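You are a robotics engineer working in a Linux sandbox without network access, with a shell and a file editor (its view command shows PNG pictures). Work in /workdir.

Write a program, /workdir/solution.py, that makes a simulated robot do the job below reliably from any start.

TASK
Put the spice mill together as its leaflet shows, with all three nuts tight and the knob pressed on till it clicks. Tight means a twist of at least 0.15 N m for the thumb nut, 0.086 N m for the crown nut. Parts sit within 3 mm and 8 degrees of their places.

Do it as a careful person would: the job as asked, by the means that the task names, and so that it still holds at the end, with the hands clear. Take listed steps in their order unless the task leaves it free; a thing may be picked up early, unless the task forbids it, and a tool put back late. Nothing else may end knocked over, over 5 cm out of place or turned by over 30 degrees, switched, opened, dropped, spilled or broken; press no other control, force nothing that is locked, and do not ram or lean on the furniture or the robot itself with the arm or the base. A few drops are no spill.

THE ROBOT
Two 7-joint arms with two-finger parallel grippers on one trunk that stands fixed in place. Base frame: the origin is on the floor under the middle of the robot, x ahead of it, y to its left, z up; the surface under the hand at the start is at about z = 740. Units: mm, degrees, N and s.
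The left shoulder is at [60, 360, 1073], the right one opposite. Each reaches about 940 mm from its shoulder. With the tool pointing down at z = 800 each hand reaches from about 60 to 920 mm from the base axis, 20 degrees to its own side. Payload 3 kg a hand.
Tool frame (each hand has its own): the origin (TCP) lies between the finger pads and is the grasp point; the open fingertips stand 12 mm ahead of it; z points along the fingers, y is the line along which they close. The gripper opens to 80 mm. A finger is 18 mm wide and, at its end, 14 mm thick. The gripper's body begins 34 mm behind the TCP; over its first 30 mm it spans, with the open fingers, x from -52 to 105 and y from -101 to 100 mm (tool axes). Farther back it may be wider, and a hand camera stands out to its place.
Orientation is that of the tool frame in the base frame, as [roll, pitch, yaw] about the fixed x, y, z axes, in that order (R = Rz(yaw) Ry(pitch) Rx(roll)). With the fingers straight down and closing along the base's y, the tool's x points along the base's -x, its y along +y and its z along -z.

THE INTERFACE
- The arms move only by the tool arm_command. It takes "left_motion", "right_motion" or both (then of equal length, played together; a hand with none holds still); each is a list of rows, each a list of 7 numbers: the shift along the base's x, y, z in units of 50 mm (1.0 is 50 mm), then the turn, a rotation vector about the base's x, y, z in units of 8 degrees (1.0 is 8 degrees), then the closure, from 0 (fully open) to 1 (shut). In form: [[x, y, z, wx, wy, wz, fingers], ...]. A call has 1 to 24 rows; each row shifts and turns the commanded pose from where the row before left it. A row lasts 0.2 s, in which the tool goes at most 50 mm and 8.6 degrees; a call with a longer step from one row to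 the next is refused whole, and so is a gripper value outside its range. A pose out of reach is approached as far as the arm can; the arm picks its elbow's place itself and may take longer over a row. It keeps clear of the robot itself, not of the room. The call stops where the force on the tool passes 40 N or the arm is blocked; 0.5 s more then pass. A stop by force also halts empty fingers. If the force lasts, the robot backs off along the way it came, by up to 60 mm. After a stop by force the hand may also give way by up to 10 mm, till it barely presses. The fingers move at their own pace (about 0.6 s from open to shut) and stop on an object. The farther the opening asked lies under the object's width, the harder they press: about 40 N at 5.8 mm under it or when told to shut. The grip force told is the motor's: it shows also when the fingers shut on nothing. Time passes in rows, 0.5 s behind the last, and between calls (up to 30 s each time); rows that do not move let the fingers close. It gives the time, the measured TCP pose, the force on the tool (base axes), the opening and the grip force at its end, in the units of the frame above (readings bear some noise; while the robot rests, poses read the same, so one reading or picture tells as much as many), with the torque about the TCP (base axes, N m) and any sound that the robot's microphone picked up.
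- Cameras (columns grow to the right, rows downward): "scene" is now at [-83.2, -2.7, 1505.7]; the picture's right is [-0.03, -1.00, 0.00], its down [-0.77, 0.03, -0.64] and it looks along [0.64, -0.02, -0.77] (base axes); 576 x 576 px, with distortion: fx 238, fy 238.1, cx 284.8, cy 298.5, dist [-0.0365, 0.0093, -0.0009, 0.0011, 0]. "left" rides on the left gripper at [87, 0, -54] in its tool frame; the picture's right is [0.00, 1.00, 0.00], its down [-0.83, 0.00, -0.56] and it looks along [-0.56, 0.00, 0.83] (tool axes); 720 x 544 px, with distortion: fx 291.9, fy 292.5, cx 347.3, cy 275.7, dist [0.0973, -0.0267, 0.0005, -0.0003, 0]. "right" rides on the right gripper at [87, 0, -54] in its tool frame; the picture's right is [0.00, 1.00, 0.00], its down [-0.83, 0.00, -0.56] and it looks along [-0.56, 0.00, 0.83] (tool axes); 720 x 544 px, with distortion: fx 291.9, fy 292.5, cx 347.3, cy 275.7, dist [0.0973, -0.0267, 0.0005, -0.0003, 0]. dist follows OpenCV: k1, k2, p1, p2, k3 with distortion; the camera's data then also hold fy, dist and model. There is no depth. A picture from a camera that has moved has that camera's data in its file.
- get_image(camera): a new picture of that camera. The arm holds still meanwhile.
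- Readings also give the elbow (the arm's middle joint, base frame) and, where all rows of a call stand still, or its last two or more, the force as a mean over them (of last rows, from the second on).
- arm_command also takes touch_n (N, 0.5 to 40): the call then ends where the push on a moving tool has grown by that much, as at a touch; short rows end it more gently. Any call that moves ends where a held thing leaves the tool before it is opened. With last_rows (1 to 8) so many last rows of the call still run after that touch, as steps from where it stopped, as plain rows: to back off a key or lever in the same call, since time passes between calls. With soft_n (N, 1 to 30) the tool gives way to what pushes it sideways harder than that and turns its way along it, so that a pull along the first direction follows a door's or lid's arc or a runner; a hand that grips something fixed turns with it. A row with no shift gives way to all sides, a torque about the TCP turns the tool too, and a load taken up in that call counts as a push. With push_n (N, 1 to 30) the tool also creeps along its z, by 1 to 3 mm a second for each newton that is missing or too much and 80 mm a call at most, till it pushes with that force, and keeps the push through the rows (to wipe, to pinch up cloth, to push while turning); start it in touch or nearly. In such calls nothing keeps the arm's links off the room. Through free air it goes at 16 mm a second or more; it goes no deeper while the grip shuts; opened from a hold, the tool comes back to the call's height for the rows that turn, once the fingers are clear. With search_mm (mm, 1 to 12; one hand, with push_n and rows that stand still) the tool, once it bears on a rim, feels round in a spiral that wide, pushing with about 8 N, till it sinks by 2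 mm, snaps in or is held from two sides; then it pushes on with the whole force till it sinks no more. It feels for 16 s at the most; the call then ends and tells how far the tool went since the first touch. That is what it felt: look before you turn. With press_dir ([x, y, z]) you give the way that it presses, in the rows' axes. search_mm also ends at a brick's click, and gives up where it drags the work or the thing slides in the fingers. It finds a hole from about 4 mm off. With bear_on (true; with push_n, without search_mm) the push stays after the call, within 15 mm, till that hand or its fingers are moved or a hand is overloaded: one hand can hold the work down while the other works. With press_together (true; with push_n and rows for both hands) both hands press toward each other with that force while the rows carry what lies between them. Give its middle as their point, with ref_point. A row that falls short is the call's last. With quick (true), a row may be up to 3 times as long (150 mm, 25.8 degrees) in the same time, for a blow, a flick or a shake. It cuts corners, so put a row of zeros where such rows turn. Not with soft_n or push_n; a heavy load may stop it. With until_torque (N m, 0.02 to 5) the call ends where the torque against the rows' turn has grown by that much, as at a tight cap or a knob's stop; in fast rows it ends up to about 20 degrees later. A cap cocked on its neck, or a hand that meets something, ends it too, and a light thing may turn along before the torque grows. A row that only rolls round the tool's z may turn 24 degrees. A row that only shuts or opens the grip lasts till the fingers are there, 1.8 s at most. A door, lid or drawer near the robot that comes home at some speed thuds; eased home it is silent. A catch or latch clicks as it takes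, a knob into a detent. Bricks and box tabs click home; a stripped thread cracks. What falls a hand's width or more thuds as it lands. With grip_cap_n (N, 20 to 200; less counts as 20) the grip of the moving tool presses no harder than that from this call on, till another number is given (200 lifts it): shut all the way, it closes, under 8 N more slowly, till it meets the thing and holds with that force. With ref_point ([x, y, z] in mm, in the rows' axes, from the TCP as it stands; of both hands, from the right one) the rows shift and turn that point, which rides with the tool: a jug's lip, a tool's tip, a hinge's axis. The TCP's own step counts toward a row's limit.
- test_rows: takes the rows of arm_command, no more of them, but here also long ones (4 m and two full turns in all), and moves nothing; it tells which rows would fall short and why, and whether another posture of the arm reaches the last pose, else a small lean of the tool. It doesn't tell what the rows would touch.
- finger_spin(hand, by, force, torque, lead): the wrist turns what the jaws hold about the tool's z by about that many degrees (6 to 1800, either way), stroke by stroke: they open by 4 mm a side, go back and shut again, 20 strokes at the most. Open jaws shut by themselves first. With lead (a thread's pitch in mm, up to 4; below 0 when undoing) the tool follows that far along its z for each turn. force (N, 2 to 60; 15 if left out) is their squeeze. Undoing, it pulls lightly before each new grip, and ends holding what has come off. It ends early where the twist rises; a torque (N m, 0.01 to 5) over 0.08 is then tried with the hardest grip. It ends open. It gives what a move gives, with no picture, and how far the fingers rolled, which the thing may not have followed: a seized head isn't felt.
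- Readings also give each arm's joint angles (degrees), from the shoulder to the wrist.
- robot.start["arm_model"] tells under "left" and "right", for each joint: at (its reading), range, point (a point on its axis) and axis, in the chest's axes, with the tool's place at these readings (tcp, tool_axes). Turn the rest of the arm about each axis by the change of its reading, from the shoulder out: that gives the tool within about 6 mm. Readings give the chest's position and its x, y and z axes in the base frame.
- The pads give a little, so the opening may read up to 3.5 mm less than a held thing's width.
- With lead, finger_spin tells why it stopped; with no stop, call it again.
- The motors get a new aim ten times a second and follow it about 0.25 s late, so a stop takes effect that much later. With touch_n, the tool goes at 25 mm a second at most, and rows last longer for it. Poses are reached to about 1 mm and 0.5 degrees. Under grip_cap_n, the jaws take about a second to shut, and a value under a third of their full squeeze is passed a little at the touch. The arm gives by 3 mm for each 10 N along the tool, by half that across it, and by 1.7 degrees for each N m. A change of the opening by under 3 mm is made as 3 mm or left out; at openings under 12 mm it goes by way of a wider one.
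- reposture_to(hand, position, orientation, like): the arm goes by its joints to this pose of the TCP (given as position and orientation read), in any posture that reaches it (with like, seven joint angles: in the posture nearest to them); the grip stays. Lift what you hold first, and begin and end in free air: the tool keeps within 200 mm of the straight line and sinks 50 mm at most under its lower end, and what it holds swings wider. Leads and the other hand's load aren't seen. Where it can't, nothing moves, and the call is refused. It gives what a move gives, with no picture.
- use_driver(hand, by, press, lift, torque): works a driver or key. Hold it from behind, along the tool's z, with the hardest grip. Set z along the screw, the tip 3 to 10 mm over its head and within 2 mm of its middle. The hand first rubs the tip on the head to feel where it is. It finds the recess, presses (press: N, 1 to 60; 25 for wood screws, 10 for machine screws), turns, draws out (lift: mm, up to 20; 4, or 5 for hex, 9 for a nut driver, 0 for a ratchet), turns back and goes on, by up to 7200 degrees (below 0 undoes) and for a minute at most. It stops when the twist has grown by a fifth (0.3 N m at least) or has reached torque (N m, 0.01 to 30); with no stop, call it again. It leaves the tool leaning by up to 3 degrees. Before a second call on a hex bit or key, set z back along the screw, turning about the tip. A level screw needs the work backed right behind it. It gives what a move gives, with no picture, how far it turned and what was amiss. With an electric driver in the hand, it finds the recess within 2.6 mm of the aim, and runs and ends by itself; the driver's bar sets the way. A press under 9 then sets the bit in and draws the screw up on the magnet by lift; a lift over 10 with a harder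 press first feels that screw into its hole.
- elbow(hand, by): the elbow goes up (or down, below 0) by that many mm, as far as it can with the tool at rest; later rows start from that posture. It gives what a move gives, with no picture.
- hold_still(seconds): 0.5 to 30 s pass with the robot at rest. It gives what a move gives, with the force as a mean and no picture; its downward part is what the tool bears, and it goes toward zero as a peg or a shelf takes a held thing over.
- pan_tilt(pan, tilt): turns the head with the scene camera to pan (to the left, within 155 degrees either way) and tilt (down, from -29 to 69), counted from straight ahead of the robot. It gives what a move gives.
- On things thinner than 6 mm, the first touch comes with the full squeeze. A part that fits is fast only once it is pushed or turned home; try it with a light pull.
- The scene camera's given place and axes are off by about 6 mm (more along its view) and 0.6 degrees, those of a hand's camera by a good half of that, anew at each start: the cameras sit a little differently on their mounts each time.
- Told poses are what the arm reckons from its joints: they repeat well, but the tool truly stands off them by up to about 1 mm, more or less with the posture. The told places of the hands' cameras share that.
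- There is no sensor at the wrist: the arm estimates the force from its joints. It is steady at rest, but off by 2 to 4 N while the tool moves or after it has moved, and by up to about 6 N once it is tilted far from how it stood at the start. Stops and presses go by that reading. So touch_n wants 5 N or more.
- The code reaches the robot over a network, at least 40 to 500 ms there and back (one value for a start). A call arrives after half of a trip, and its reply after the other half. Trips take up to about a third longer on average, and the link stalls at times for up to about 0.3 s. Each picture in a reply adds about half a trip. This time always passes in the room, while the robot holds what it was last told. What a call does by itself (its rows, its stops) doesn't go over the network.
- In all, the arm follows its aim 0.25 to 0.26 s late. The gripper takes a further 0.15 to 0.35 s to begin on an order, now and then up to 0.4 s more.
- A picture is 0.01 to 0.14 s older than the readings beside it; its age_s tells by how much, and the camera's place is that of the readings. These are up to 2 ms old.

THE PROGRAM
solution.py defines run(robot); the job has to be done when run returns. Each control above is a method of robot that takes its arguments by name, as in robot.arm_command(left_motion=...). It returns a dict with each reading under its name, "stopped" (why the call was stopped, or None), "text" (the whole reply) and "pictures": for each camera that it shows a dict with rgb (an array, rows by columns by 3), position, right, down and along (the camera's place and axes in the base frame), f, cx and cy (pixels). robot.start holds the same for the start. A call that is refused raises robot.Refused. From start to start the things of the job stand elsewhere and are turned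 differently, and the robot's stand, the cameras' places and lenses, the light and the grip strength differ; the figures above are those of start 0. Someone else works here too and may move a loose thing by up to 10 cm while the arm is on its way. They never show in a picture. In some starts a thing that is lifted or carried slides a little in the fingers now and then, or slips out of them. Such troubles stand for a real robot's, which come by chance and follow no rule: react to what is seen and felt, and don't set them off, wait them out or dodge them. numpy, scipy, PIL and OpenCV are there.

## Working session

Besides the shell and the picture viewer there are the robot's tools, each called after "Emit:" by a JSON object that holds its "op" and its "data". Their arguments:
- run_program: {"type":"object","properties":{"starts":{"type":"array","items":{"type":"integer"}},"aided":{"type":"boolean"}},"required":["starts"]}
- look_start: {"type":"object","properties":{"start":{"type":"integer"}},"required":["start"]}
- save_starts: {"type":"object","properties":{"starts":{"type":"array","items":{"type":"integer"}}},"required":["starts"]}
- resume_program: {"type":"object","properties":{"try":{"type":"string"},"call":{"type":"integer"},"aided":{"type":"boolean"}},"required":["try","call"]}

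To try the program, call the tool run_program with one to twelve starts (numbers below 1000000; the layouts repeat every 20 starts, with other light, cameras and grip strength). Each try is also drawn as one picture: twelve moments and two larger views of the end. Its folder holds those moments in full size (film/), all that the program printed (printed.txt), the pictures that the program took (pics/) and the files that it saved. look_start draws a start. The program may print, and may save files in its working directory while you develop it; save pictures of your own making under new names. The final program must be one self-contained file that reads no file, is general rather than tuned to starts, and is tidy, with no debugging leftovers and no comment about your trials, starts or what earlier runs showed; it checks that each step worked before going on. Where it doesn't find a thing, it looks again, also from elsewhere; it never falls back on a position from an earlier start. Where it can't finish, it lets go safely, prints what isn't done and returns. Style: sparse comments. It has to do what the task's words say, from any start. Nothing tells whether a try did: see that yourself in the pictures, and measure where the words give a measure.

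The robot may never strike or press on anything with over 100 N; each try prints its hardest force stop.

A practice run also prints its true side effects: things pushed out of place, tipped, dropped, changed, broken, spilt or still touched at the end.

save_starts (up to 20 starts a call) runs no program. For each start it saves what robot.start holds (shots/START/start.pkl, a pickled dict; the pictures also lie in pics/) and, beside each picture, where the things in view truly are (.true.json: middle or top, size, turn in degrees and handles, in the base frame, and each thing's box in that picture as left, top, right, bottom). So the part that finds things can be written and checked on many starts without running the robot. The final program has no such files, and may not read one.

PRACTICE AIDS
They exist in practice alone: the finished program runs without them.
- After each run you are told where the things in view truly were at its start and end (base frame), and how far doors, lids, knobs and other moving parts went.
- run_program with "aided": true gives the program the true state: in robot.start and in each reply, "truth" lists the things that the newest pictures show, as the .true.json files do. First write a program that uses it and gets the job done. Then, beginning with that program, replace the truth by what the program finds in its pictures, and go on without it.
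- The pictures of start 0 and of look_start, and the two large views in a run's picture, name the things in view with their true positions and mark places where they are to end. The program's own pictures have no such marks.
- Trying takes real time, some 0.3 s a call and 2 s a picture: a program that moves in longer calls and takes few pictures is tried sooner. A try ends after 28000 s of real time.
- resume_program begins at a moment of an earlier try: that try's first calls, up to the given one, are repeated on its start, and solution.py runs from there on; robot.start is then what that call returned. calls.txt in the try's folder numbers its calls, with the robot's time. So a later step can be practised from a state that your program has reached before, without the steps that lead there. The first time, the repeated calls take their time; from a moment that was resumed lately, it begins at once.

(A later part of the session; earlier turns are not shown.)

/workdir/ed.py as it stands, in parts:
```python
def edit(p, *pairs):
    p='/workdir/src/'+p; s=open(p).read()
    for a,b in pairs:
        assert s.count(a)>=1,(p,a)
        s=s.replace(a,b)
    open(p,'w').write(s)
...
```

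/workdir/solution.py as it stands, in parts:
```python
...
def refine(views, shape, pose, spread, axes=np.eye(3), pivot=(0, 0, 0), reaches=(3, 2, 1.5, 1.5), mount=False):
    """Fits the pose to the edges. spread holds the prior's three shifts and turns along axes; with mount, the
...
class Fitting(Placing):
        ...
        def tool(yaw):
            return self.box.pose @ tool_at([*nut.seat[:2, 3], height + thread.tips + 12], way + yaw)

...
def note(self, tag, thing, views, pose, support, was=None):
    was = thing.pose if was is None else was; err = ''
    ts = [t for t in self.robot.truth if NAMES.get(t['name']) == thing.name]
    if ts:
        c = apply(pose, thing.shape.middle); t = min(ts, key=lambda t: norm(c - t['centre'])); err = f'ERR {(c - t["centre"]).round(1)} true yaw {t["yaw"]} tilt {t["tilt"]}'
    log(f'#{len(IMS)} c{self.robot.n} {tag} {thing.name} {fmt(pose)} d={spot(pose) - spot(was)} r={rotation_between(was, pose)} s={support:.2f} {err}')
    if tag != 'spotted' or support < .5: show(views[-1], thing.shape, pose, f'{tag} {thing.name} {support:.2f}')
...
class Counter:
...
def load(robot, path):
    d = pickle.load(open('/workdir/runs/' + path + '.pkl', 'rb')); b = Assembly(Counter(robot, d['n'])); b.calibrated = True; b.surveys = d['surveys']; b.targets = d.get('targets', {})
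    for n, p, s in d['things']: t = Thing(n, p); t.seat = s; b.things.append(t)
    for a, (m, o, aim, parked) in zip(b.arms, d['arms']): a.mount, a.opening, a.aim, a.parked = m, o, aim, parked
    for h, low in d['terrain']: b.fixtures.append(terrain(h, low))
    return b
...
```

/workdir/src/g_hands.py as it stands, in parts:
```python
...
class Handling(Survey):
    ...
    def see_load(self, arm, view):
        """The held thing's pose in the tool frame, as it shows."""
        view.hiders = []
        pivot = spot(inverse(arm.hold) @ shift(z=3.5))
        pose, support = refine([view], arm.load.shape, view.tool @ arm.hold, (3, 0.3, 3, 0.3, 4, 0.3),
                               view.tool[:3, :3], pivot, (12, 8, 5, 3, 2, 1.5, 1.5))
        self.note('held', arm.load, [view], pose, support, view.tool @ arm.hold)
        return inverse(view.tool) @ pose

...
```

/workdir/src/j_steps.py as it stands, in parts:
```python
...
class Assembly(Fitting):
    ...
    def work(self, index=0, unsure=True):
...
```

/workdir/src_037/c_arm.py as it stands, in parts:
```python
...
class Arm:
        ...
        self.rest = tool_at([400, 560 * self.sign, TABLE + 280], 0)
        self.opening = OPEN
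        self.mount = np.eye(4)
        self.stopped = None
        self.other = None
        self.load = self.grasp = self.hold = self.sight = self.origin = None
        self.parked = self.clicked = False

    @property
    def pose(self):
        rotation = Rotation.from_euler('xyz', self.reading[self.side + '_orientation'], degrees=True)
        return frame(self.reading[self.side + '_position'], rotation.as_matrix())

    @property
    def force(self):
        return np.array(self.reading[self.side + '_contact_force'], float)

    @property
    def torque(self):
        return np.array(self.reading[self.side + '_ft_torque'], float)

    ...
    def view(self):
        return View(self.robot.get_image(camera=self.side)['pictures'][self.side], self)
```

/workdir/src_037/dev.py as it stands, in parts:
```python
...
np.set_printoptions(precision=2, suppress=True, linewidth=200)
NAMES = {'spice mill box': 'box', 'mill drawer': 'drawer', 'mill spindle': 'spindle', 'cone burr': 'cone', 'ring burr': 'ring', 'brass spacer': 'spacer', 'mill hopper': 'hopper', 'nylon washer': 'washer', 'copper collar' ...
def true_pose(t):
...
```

```bash
cd /workdir && cat src/j_steps.py
```

```text
# ---------------------------------------------------------------- fitting parts

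class Fitting(Placing):
    def seatings(self, arm, hold, thing, seat, opening, ways=None):
        """The turns of a seat in the box at which the hand can hold the thing there, best first.
        ways are the directions in the box that the hand may face, each with the arc that it has to roll through."""
        found = []
        yaws = np.arange(0, 360, thing.name != 'spindle' and thing.shape.period or 15)
        if ways:
            yaws = [way - facing(seat @ inverse(hold)) for way, _ in ways]
        for yaw, arc in zip(yaws, [arc for _, arc in ways] if ways else itertools.repeat(0)):
            turned = seat @ turn(z=yaw)
            tool = self.box.pose @ turned @ inverse(hold)
            if lean_of(tool) < 70 and arm.reaches(tool, roll=arc) and self.clearance(arm, tool, opening, self.mill + [thing]) > 8:
                room = self.clearance(arm, tool, opening, [thing])
                if room > 0.2:
                    strain = arm.strain(tool) if lean_of(tool) > 20 else abs(arm.wrist_angle(tool)) / 30
                    found.append((min(room, 10) - strain, turned))
        return [turned for _, turned in sorted(found, key=lambda pair: -pair[0])]

    def look_at_mill(self, arm, tool, twice=True):
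        """Measures the box, and checks what the hand holds, from over a tool pose."""
        top = self.CRUISE + 15 - self.lowest(arm, tool)
        views = self.looks(arm, tool, (top, top + 25), twice and (top, top + 25))
        self.find_box(views, 10)
        if arm.load and self.has_slid(arm, views[-1]):
            self.slides[arm.load.name] += 1
            if self.slides[arm.load.name] < 3:
                raise Failed('the %s has slid in the fingers' % arm.load.name)
        return views

    def look_down(self, arm):
        return self.look_at_mill(arm, tool_at(spot(self.box.pose), bearing(spot(self.box.pose) - arm.shoulder)))

    def bring(self, thing, seat, ways=None, drop=0.0, later=()):
        """Fetches the thing and holds it high by its seat, in a grasp that serves for the later seats too.
        Returns the arm, the seat as turned, and the views."""
        self.targets[thing.name], release = seat, raised(seat, drop)
        arm = self.fetch(thing, lambda g: all(self.seatings(g.arm, g.hold, thing, s, g.span + 10, ways) for s in (release, *later)))
        release = self.seatings(arm, arm.grasp.hold, thing, release, arm.grasp.span + 10, ways)[0]
        tool = self.box.pose @ release @ inverse(arm.hold)
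        if norm(seat[:2, 3]) < 1 and seat[2, 3] > 100:
            beside = [tool @ shift(y=y) for y in (-70, 70)]
            tool = min(beside, key=lambda pose: norm(spot(pose) - arm.shoulder))
        return arm, raised(release, -drop), self.look_at_mill(arm, tool, drop > 0)

    def leave(self, arm, seat):
        thing = arm.load
        self.let_go(arm)
        thing.seat, thing.pose = seat, self.box.pose @ seat
        self.rise(arm)
        return thing

    def height_off(self, views, thing):
        """How far over its seat the thing shows; infinite where it doesn't show there."""
        self.hide(views, thing)
        pose, support = refine(views, thing.shape, thing.pose, (0.4, 0.4, 5, 0.01, 0.01, 3), reaches=(5, 3, 2, 1.5))
        self.note('seated', thing, views, pose, support)
        return pose[2, 3] - thing.pose[2, 3] if support > 0.4 else np.inf

    def confirm(self, arm, thing):
        """Looks, if need be from more sides, whether the thing sits at its seat."""
        if abs(self.height_off([arm.view()], thing)) > 2:
            views = self.look_down(arm)
            if abs(self.height_off(views, thing)) > 2.5:
                self.forget(thing)
                raise Failed('the %s does not sit at its place' % thing.name)

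    def stack(self, name, height, entry, drop=0.0, yaw=0.0):
        """Puts a part on the mill's axis; with drop it slides the last of the way, where the hand can't follow."""
        if not self.fitted(name):
            arm, seat, _ = self.bring(self.loose(name), shift(z=height) @ turn(z=yaw), drop=drop)
            self.sink(arm, self.box.pose @ raised(seat, drop), entry - height - drop, 0.0 if drop else 1.0)
            self.confirm(arm, self.leave(arm, seat))

    def find_crank(self, views):
        """Measures where the crank points and how it hangs."""
        crank = self.fitted('crank')
        self.hide(views, crank)
        moves = [turn(z=yaw) @ turn(y=droop) for yaw in range(-15, 15) for droop in (0, 3, 6, 9)]
        seats = [shift(z=133) @ turn(z=yaw) for yaw in range(0, 360, 30)]
        scores = np.array([rate(views, crank.shape, self.box.pose @ seat, moves, 1.0) for seat in seats])
        i, j = np.unravel_index(scores.argmax(), scores.shape)
        pose = self.box.pose @ seats[i] @ moves[j]
        pose, support = refine(views, crank.shape, pose, (0.5, 0.5, 1, 0.01, 2, 5), pose[:3, :3])
        self.note('crank', crank, views, pose, support)
        if support < 0.4:
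            raise Failed('the crank does not show on the spindle')
        crank.pose, crank.seat = pose, inverse(self.box.pose) @ pose
        return yaw_of(crank.seat)

    def swing(self, arm, by, step):
        """Takes the hand round the mill's axis."""
        axis = frame(spot(arm.pose @ arm.hold if arm.load else self.box.pose))
        shares = np.linspace(0, 1, int(abs(by) / step) + 2)[1:]
        if not arm.play([axis @ turn(z=by * s) @ inverse(axis) @ arm.aim for s in shares]):
            raise Failed('the crank does not turn')

    def wind(self, arm, nut, thread, way):
        """Runs a nut down in strokes until the twist is felt. way is where the hand faces at mid-stroke."""
        height = nut.seat[2, 3]

        def tool(yaw):
            return self.box.pose @ tool_at([*nut.seat[:2, 3], height + thread.tips + 12], way + yaw)

        top = self.CRUISE - self.lowest(arm, tool(0))
        if apart(arm.aim, tool(0)) > 5:
            self.travel(arm, raised(tool(0), top), alone=False)
        arm.grip(thread.opening)
        arm.move(raised(tool(0), arm.aim[2, 3] - tool(0)[2, 3]))
        if not arm.ease(tool(0), 10):
            raise Failed('the hand met something at the %s' % nut.name)
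        arm.settle(tool(0))
        yaw, cap, free = 0.0, 20, []
        for _ in range(60):
            arm.regrip(thread.opening, nut.seat[2, 3] - height, thread.arc - yaw, cap)
            nut.seat[2, 3] = height
            if not thread.opening - 11 < arm.width < thread.opening - 4:
                self.forget(nut)
                raise Undone('the %s is not between the fingers' % nut.name)
            yaw, felt, widths = thread.arc, [], [arm.width]
            if len(free) < 8 or height > thread.tight + 0.8 * thread.pitch:
                free.append(arm.torque[2])
                step = 2 * thread.arc
            else:
                step = 20
            while yaw > -thread.arc:
                step = min(step, yaw + thread.arc)
                if not arm.play(arm.rolls(arm.aim, -step)):
                    raise Failed('the hand was stopped at the %s' % nut.name)
                yaw -= step
                height = max(height - thread.pitch * step / 360, thread.tight)
                felt.append(arm.torque[2] - np.median(free))
                widths.append(arm.width)
                if len(felt) >= 8 and np.mean(felt[-8:]) > thread.twist + 0.06:
                    self.trace(arm, 'tight %s' % np.round(felt, 2))
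                    arm.grip(thread.opening + 3, grip_cap_n=200)
                    nut.seat[2, 3] = thread.tight
                    nut.pose = self.box.pose @ nut.seat
                    return
                step = 1.5 if np.mean(felt[-2:]) > thread.twist else 4 if cap > 20 or max(felt[-2:]) > 0.1 else 20
            self.trace(arm, 'stroke %.1f cap %d %s %s' % (height, cap, np.round(felt, 2), np.round(widths, 1)))
            if len(felt) == 1:
                free.append(arm.torque[2])
            elif max(widths - np.minimum.accumulate(widths)) > 0.7 or len(felt) > 12 and np.median(felt) > 0.09:
                cap = 200
        raise Failed('the %s does not get tight' % nut.name)


# ---------------------------------------------------------------- the leaflet's steps

# heights of the nut's foot when set on and when tight, its pitch, the twist asked for,
# and the hand's stroke: half arc, opening, fingertips over the nut's foot
Thread = collections.namedtuple('Thread', 'loose tight pitch twist arc opening tips')
THUMB = Thread(88.0, 81.3, 1.0, 0.15, 50, 30.5, 7.0)
CROWN = Thread(145.7, 141.3, 0.8, 0.086, 45, 29.5, 3.0)
DRAWER_SEAT = shift(0, -70, 10)

# the drawer's way in, by its right rear corner: place in the box, yaw and dip. The corner comes down on the base plate
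# and enters first, then the side finds the slot's wall and the rest swings in
DRAWER_WAY = [shift(x, y, 10 + z) @ turn(z=yaw) @ turn(x=-dip) @ shift(-29, -100) for x, y, z, yaw, dip in (
    (26, -83, 3.5, 8, 3), (26, -74, 3.5, 8, 3), (26, -74, -1, 8, 3), (26, -66, -1, 8, 3), (30.5, -66, -1, 8, 3),
    (31, -66, -1, 0, 3), (29.5, -50, -1, 0, 2), (29, -18, -0.3, 0, 0))]


class Assembly(Fitting):
    def insert_drawer(self):
        self.place_box()
        drawer = self.loose('drawer')
        arm = self.fetch(drawer, lambda g: all(self.seatings(g.arm, g.hold, drawer, DRAWER_WAY[k], 72) for k in (0, -1)),
                         [Thing('corridor', self.box.pose, CORRIDOR)])
        self.look_at_mill(arm, self.box.pose @ DRAWER_WAY[0] @ inverse(arm.hold))
        tools = [self.box.pose @ pose @ inverse(arm.hold) for pose in DRAWER_WAY]
        arm.move(raised(tools[0], 25), step=20)
        if not arm.ease(tools[0], 10):
            raise Failed('the drawer met something before the box')
        arm.settle(tools[0])
        if not self.slips_in(arm, tools[1:-1]) or not arm.ease(tools[-1], 14):
            arm.move(tools[-2], tools[0], step=8)
            raise Failed('the drawer does not go in')
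        self.leave(arm, DRAWER_WAY[-1])

    def slips_in(self, arm, poses):
        """Whether the hand gets through the poses without shoving the box, which gives way unfelt; the other hand watches it."""
        watcher = arm.other
        self.travel(watcher, tool_at(spot(self.box.pose) + [-10, 130 * watcher.sign, 190], -75 * watcher.sign), OPEN, alone=False)
        self.find_box([watcher.view()])
        before = self.box.pose
        went = all(arm.ease(pose, 14) for pose in poses)
        after, support = refine(self.hide([watcher.view()], self.box), self.box.shape, before, UPRIGHT, reaches=(20, 12, 7, 4, 2, 1.5))
        self.trace(arm, 'drawer started %s %.1f %.2f' % (went, apart(before, after), support))
        self.park(watcher)
        if support > 0.45:
            self.set_box(after)
        arm.check_grip()
        return went and support > 0.45 and apart(before, after) < 5

    def close_drawer(self):
        drawer = self.fitted('drawer')
        for _ in range(4):
            pusher = tool_at([0, -106.5, 36], 90)
            arm = min(self.arms, key=lambda arm: arm.strain(self.box.pose @ pusher) + arm.parked)
            self.look_at_mill(arm, self.box.pose @ shift(y=-30) @ pusher)
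            out = self.drawer_out([arm.view()], drawer)
            if out < 1.5:
                return
            start = self.box.pose @ shift(y=-out - 10) @ pusher
            self.travel(arm, raised(start, 30), 0)
            if not arm.ease(start, 10):
                raise Failed('the hand met something before the drawer')
            arm.ease(self.box.pose @ shift(y=1.5) @ pusher, 15)
            arm.move(self.box.pose @ shift(y=-15) @ pusher, step=15)
            self.rise(arm)
        raise Failed('the drawer does not shut')

    def drawer_out(self, views, drawer):
        """Measures how far the drawer stands out."""
        self.hide(views, drawer)
        outs = np.arange(-2, 100, 1.0)
        knob = self.box.pose @ DRAWER_SEAT @ shift(0, -8, 20) @ turn(x=90)
        scores = [rate(views, SHAPES['drawer knob'], knob @ shift(z=out), [np.eye(4)], 0.6)[0] for out in outs]
        drawer.seat = shift(y=-outs[np.argmax(scores)]) @ DRAWER_SEAT
        drawer.pose = self.box.pose @ drawer.seat
        self.note('out', Thing('drawer knob', knob), views, knob @ shift(z=outs[np.argmax(scores)]), max(scores))
        return outs[np.argmax(scores)]

    def insert_spindle(self):
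        if not self.fitted('spindle') and fallen(self.loose('spindle').pose):
            self.place_box()
        self.stack('spindle', 48, BUSH)

    def set_thumb_nut(self, stud):
        if any(t.name == 'thumb nut' and norm(t.seat[:2, 3] - stud) < 1 for t in self.mill[1:]):
            return
        nuts = [t for t in self.named('thumb nut') if t.seat is None] or [self.loose('thumb nut')]
        nut = max(nuts, key=lambda t: t.pose[1, 3] * np.sign(apply(self.box.pose, (*stud, 0))[1] - self.box.pose[1, 3]))
        arm, seat, _ = self.bring(nut, shift(*stud, THUMB.loose), [(bearing(stud) + 180, THUMB.arc)])
        self.sink(arm, self.box.pose @ seat, 96 - THUMB.loose)
        arm.grip(THUMB.opening)
        arm.load, nut.seat, nut.pose = None, seat, self.box.pose @ seat

    def tighten_thumb_nut(self, stud):
        nut = min((t for t in self.mill if t.name == 'thumb nut'), key=lambda t: norm(t.seat[:2, 3] - stud))
        way = bearing(stud) + 180
        tool = self.box.pose @ tool_at([*stud, 100], way)
        arm = min((arm for arm in self.arms if arm.reaches(tool, 0, THUMB.arc)), key=lambda arm: apart(arm.aim, tool), default=None)
        if not arm:
            raise Failed('the thumb nut is out of reach')
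        self.park(arm.other)
        self.wind(arm, nut, THUMB, way)
        self.rise(arm)
        views = self.look_at_mill(arm, tool)
        if abs(self.height_off(views, nut)) > 2.5:
            raise Failed('the thumb nut is not down on the hopper')

    def fit_crank(self):
        arm = min(self.arms, key=lambda arm: arm.parked)
        if not self.fitted('crank'):
            yaw, ahead = self.find_square(self.look_down(arm)), shift(z=133.5)
            arm, seat, _ = self.bring(self.loose('crank'), ahead @ turn(z=yaw), later=[ahead])
            self.sink(arm, self.box.pose @ seat, TIP - 133.5, 0.5)
            self.swing(arm, -yaw_of(inverse(self.box.pose) @ arm.pose @ arm.hold), 4)
            self.leave(arm, shift(z=133))
        views = self.look_down(arm)
        try:
            self.find_crank(views)
        except Failed:
            self.forget(self.fitted('crank'))
            raise

    def find_square(self, views):
        """Measures how the spindle's square is turned in the box."""
        spindle = self.fitted('spindle')
        self.hide(views, spindle)
        pose, _ = sweep(views, SHAPES['square'], spindle.pose, 1.5, 0.5, range(-45, 45, 3))
        pose, support = refine(views, SHAPES['square'], pose, (1, 1, 0.5, 0.01, 0.01, 5), reaches=(2, 1.5, 1.5))
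        self.note('square', Thing('square', spindle.pose), views, pose, support)
        if support < 0.4:
            raise Failed("the spindle's square does not show")
        return wrap(yaw_of(pose) - yaw_of(self.box.pose), 90)

    def tighten_crown_nut(self):
        """One hand forks the crank's end, so that the spindle can't turn along."""
        arm, helper = self.arms
        nut = self.fitted('crown nut')
        yaw = self.find_crank(self.look_down(arm))
        if abs(yaw) > 25:
            yaw = self.point_crank()
        fork = self.box.pose @ turn(z=yaw) @ tool_at([78, 0, 136], 180, 65)
        self.travel(helper, fork @ shift(z=-45), 50)
        if not helper.ease(fork, 10):
            raise Failed('the hand met something at the crank')
        helper.settle(fork)
        helper.grip(20.5)
        self.swing(helper, -yaw, 3)
        self.wind(arm, nut, CROWN, 0)
        self.rise(arm)
        helper.grip(40)
        helper.move(helper.aim @ shift(z=-45), step=15)
        views = self.look_down(arm)
        self.find_crank(views)
        if abs(self.height_off(views, nut)) > 2.5:
            raise Failed('the crown nut is not down on the crank')

    def press_knob(self):
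        knob, crank = self.loose('knob'), self.fitted('crank')
        pin = shift(CRANK_THROW, 0, 8)
        arm, seat, views = self.bring(knob, frame(spot(crank.seat @ pin)), [(0, 0), (180, 0)])
        self.find_crank(views)
        seat[:3, 3] = spot(crank.seat @ pin)
        arm.clicked = False
        self.sink(arm, self.box.pose @ seat, 13, 0.0, 5.0)
        for force in (12, 18, 24, 30, 30, 30):
            if not arm.clicked:
                arm.play([arm.aim] * 6, push_n=force)
                self.trace(arm, 'push %.1f' % self.left_to_go(arm, self.box.pose @ seat))
        if not arm.clicked:
            raise Failed('the knob does not click')
        arm.play([arm.aim] * 4, push_n=2)
        self.leave(arm, seat)

    def point_crank(self):
        """Nudges the crank, between nearly shut fingers, to where the leaflet has it. Returns what is left."""
        crank, knobs = self.fitted('crank'), [t for t in self.mill if t.name == 'knob']
        cage, height = (27.5, 172) if knobs else (19.5, 144)
        arm = self.arms[1]
        for trial in range(6):
            yaw = self.find_crank(self.look_at_mill(arm, self.box.pose @ turn(z=yaw_of(crank.seat)) @ tool_at([50, 0, height], 180)))
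            for knob in knobs:
                knob.seat = crank.seat @ shift(CRANK_THROW, 0, 8)
                knob.pose = self.box.pose @ knob.seat
            if abs(yaw) < 1 + trial / 4:
                return yaw
            tool = self.box.pose @ turn(z=yaw) @ tool_at([CRANK_THROW if knobs else 50, 0, height], 180)
            self.travel(arm, raised(tool, 30), cage + 14)
            if not arm.ease(tool, 8):
                raise Failed('the hand met something at the crank')
            arm.settle(tool)
            arm.grip(cage)
            self.swing(arm, -yaw, 1.5)
            arm.settle(self.box.pose @ turn(z=-yaw) @ inverse(self.box.pose) @ tool)
            arm.grip(cage + 12)
            self.rise(arm)
        raise Failed('the crank does not stay where it should point')

    def recover(self):
        """Frees the hands after a step that went wrong; what one still holds goes back where it was."""
        for arm in self.arms:
            if arm.load and arm.grip(0) < arm.grasp.span / 2:
                self.forget(arm.load)
                arm.load = None
            if not arm.load and arm.opening < 28:
                arm.grip(max(arm.width + 8, arm.opening), grip_cap_n=200)
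            if not arm.load and lean_of(arm.aim) > 50:
                arm.move(arm.aim @ shift(z=-45), step=15)
            self.rise(arm)
        for arm in self.arms:
            if arm.load:
                self.put_down(arm, arm.origin, arm.origin)

    def steps(self):
        yield 'the drawer', self.insert_drawer
        yield 'shutting the drawer', self.close_drawer
        yield 'the spindle', self.insert_spindle
        yield 'the cone burr', lambda: self.stack('cone', 66.5, TIP, 40.5)
        yield 'the ring burr', lambda: self.stack('ring', 70, TIP, 29)
        yield 'the spacer', lambda: self.stack('spacer', 86.5, TIP, 13)
        yield 'the hopper', lambda: self.stack('hopper', LID, TIP - 30, yaw=-45)
        for order, stud in zip(('first', 'second'), STUDS):
            yield 'the %s thumb nut' % order, functools.partial(self.set_thumb_nut, stud)
            yield 'tightening the %s thumb nut' % order, functools.partial(self.tighten_thumb_nut, stud)
        yield 'the washer', lambda: self.stack('washer', 120, TIP)
        yield 'the collar', lambda: self.stack('collar', 125, TIP)
        yield 'the crank', self.fit_crank
        yield 'the crown nut', lambda: self.stack('crown nut', CROWN.loose, TIP)
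        yield 'tightening the crown nut', self.tighten_crown_nut
        yield 'the knob', self.press_knob
        yield 'pointing the crank', self.point_crank

    def work(self, index=0, unsure=True):
        steps, failures = list(self.steps()), collections.Counter()
        while index < len(steps) and failures[index] < 6:
            try:
                if unsure:
                    self.recover()
                    self.survey()
                    unsure = False
                steps[index][1]()
                self.note_step(index, steps[index][0])
                index += 1
            except (Failed, self.robot.Refused) as trouble:
                print('Trouble with %s: %s.' % (steps[index][0], trouble))
                self.note_trouble()
                failures[index] += 1
                index -= isinstance(trouble, Undone)
                unsure = True
        try:
            self.recover()
            for arm in self.arms:
                self.park(arm)
        except (Failed, self.robot.Refused) as trouble:
            print('The hands are not back at rest: %s.' % trouble)
        undone = ', '.join(name for name, _ in steps[index:])
        print('Not done: %s.' % undone if undone else 'The spice mill is put together.')


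def run(robot):
    Assembly(robot).work()
```

```bash
cd /workdir && cat ed.py && python3 - <<'E'
from ed import *
edit('j_steps.py',
("""    def work(self, index=0, unsure=True):
        steps, failures = list(self.steps()), collections.Counter()
""","""    def work(self):
        steps, failures = list(self.steps()), collections.Counter()
        index, unsure = 0, True
"""),
("""            except (Failed, self.robot.Refused) as trouble:
                print('Trouble with""","""            except Exception as trouble:
                print('Trouble with"""),
("""        except (Failed, self.robot.Refused) as trouble:
            print('The hands""","""        except Exception as trouble:
            print('The hands"""))
E
cat > build.sh <<'E'
#!/bin/bash
cd /workdir
if [ -z "$1" ]; then
  cat src/[a-z]_*.py | grep -vE '^\s+self\.(note|trace|note_step|note_trouble)\(' > solution.py
else
  cat src/[a-z]_*.py src/dev.py "$@" > solution.py
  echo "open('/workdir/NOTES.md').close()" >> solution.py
fi
python3 -m py_compile solution.py
E
./build.sh && wc solution.py && python3 -c "import pyflakes" ; cat > lint.py <<'E'
import ast,re,collections
s=open('solution.py').read(); t=ast.parse(s)
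words=collections.Counter(re.findall(r'[A-Za-z_]\w*',s))
for n in ast.walk(t):
    if isinstance(n,(ast.FunctionDef,ast.ClassDef)) and words[n.name]<2: print('unused',n.name)
    if isinstance(n,ast.FunctionDef):
        st={x.id for x in ast.walk(n) if isinstance(x,ast.Name) and isinstance(x.ctx,ast.Store)}|{a.arg for a in n.args.args}
        ld={x.id for x in ast.walk(n) if isinstance(x,ast.Name) and isinstance(x.ctx,ast.Load)}
        for v in st-ld-{'_','self'}: print('unused var',n.name,v)
for n in t.body:
    if isinstance(n,ast.Assign):
        for x in ast.walk(n):
            if isinstance(x,ast.Name) and isinstance(x.ctx,ast.Store) and words[x.id]<2: print('unused const',x.id)
at=collections.Counter(); 
for n in ast.walk(t):
    if isinstance(n,ast.Attribute) and isinstance(n.ctx,ast.Load): at[n.attr]+=1
for n in ast.walk(t):
    if isinstance(n,ast.Attribute) and isinstance(n.ctx,ast.Store) and not at[n.attr]: print('unused attr',n.attr)
    if isinstance(n,ast.ClassDef):
        for m in n.body:
            if isinstance(m,ast.FunctionDef) and not at[m.name] and not m.name.startswith('__'): print('unused method',m.name)
import builtins
defined={x.id for x in ast.walk(t) if isinstance(x,ast.Name) and isinstance(x.ctx,ast.Store)}|{x.name for x in ast.walk(t) if isinstance(x,(ast.FunctionDef,ast.ClassDef))}|{x.arg for x in ast.walk(t) if isinstance(x,ast.arg)}|set(dir(builtins))|{'collections','functools','heapq','itertools','cv2','np','Rotation','trouble'}
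for x in ast.walk(t):
    if isinstance(x,ast.Name) and x.id not in defined: print('undefined',x.id,x.lineno)
print('long',[i+1 for i,l in enumerate(s.split('\n')) if len(l)>140])
E
python3 lint.py
```

```text
def edit(p, *pairs):
    p='/workdir/src/'+p; s=open(p).read()
    for a,b in pairs:
        assert s.count(a)>=1,(p,a)
        s=s.replace(a,b)
    open(p,'w').write(s)
def between(p,a,b,new):
    p='/workdir/src/'+p; s=open(p).read(); i=s.index(a); j=s.index(b,i) if b else len(s)
    open(p,'w').write(s[:i]+new+s[j:])
  2202  13378 111618 solution.py
unused run
unused var see_load support
unused method force
long [1272]Traceback (most recent call last):
  File "<string>", line 1, in <module>
    import pyflakes
ModuleNotFoundError: No module named 'pyflakes'
```

```bash
cd /workdir && python3 - <<'E'
from ed import *
edit('c_arm.py',("""    @property
    def force(self):
        return np.array(self.reading[self.side + '_contact_force'], float)

""",""))
edit('g_hands.py',("""        pose, support = refine([view], arm.load.shape, view.tool @ arm.hold, (3, 0.3, 3, 0.3, 4, 0.3),
                               view.tool[:3, :3], pivot, (12, 8, 5, 3, 2, 1.5, 1.5))""","""        pose, _ = refine([view], arm.load.shape, view.tool @ arm.hold, (3, 0.3, 3, 0.3, 4, 0.3),
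                         view.tool[:3, :3], pivot, (12, 8, 5, 3, 2, 1.5, 1.5))"""),
("self.note('held', arm.load, [view], pose, support,","self.note('held', arm.load, [view], pose, _,"))
edit('dev.py',("NAMES = {","Arm.force = property(lambda self: np.array(self.reading[self.side + '_contact_force'], float))\nNAMES = {"))
E
./build.sh && python3 lint.py; sed -n 1272p solution.py; cp solution.py clean_038.py
```

```text
unused run
long [1268]
```

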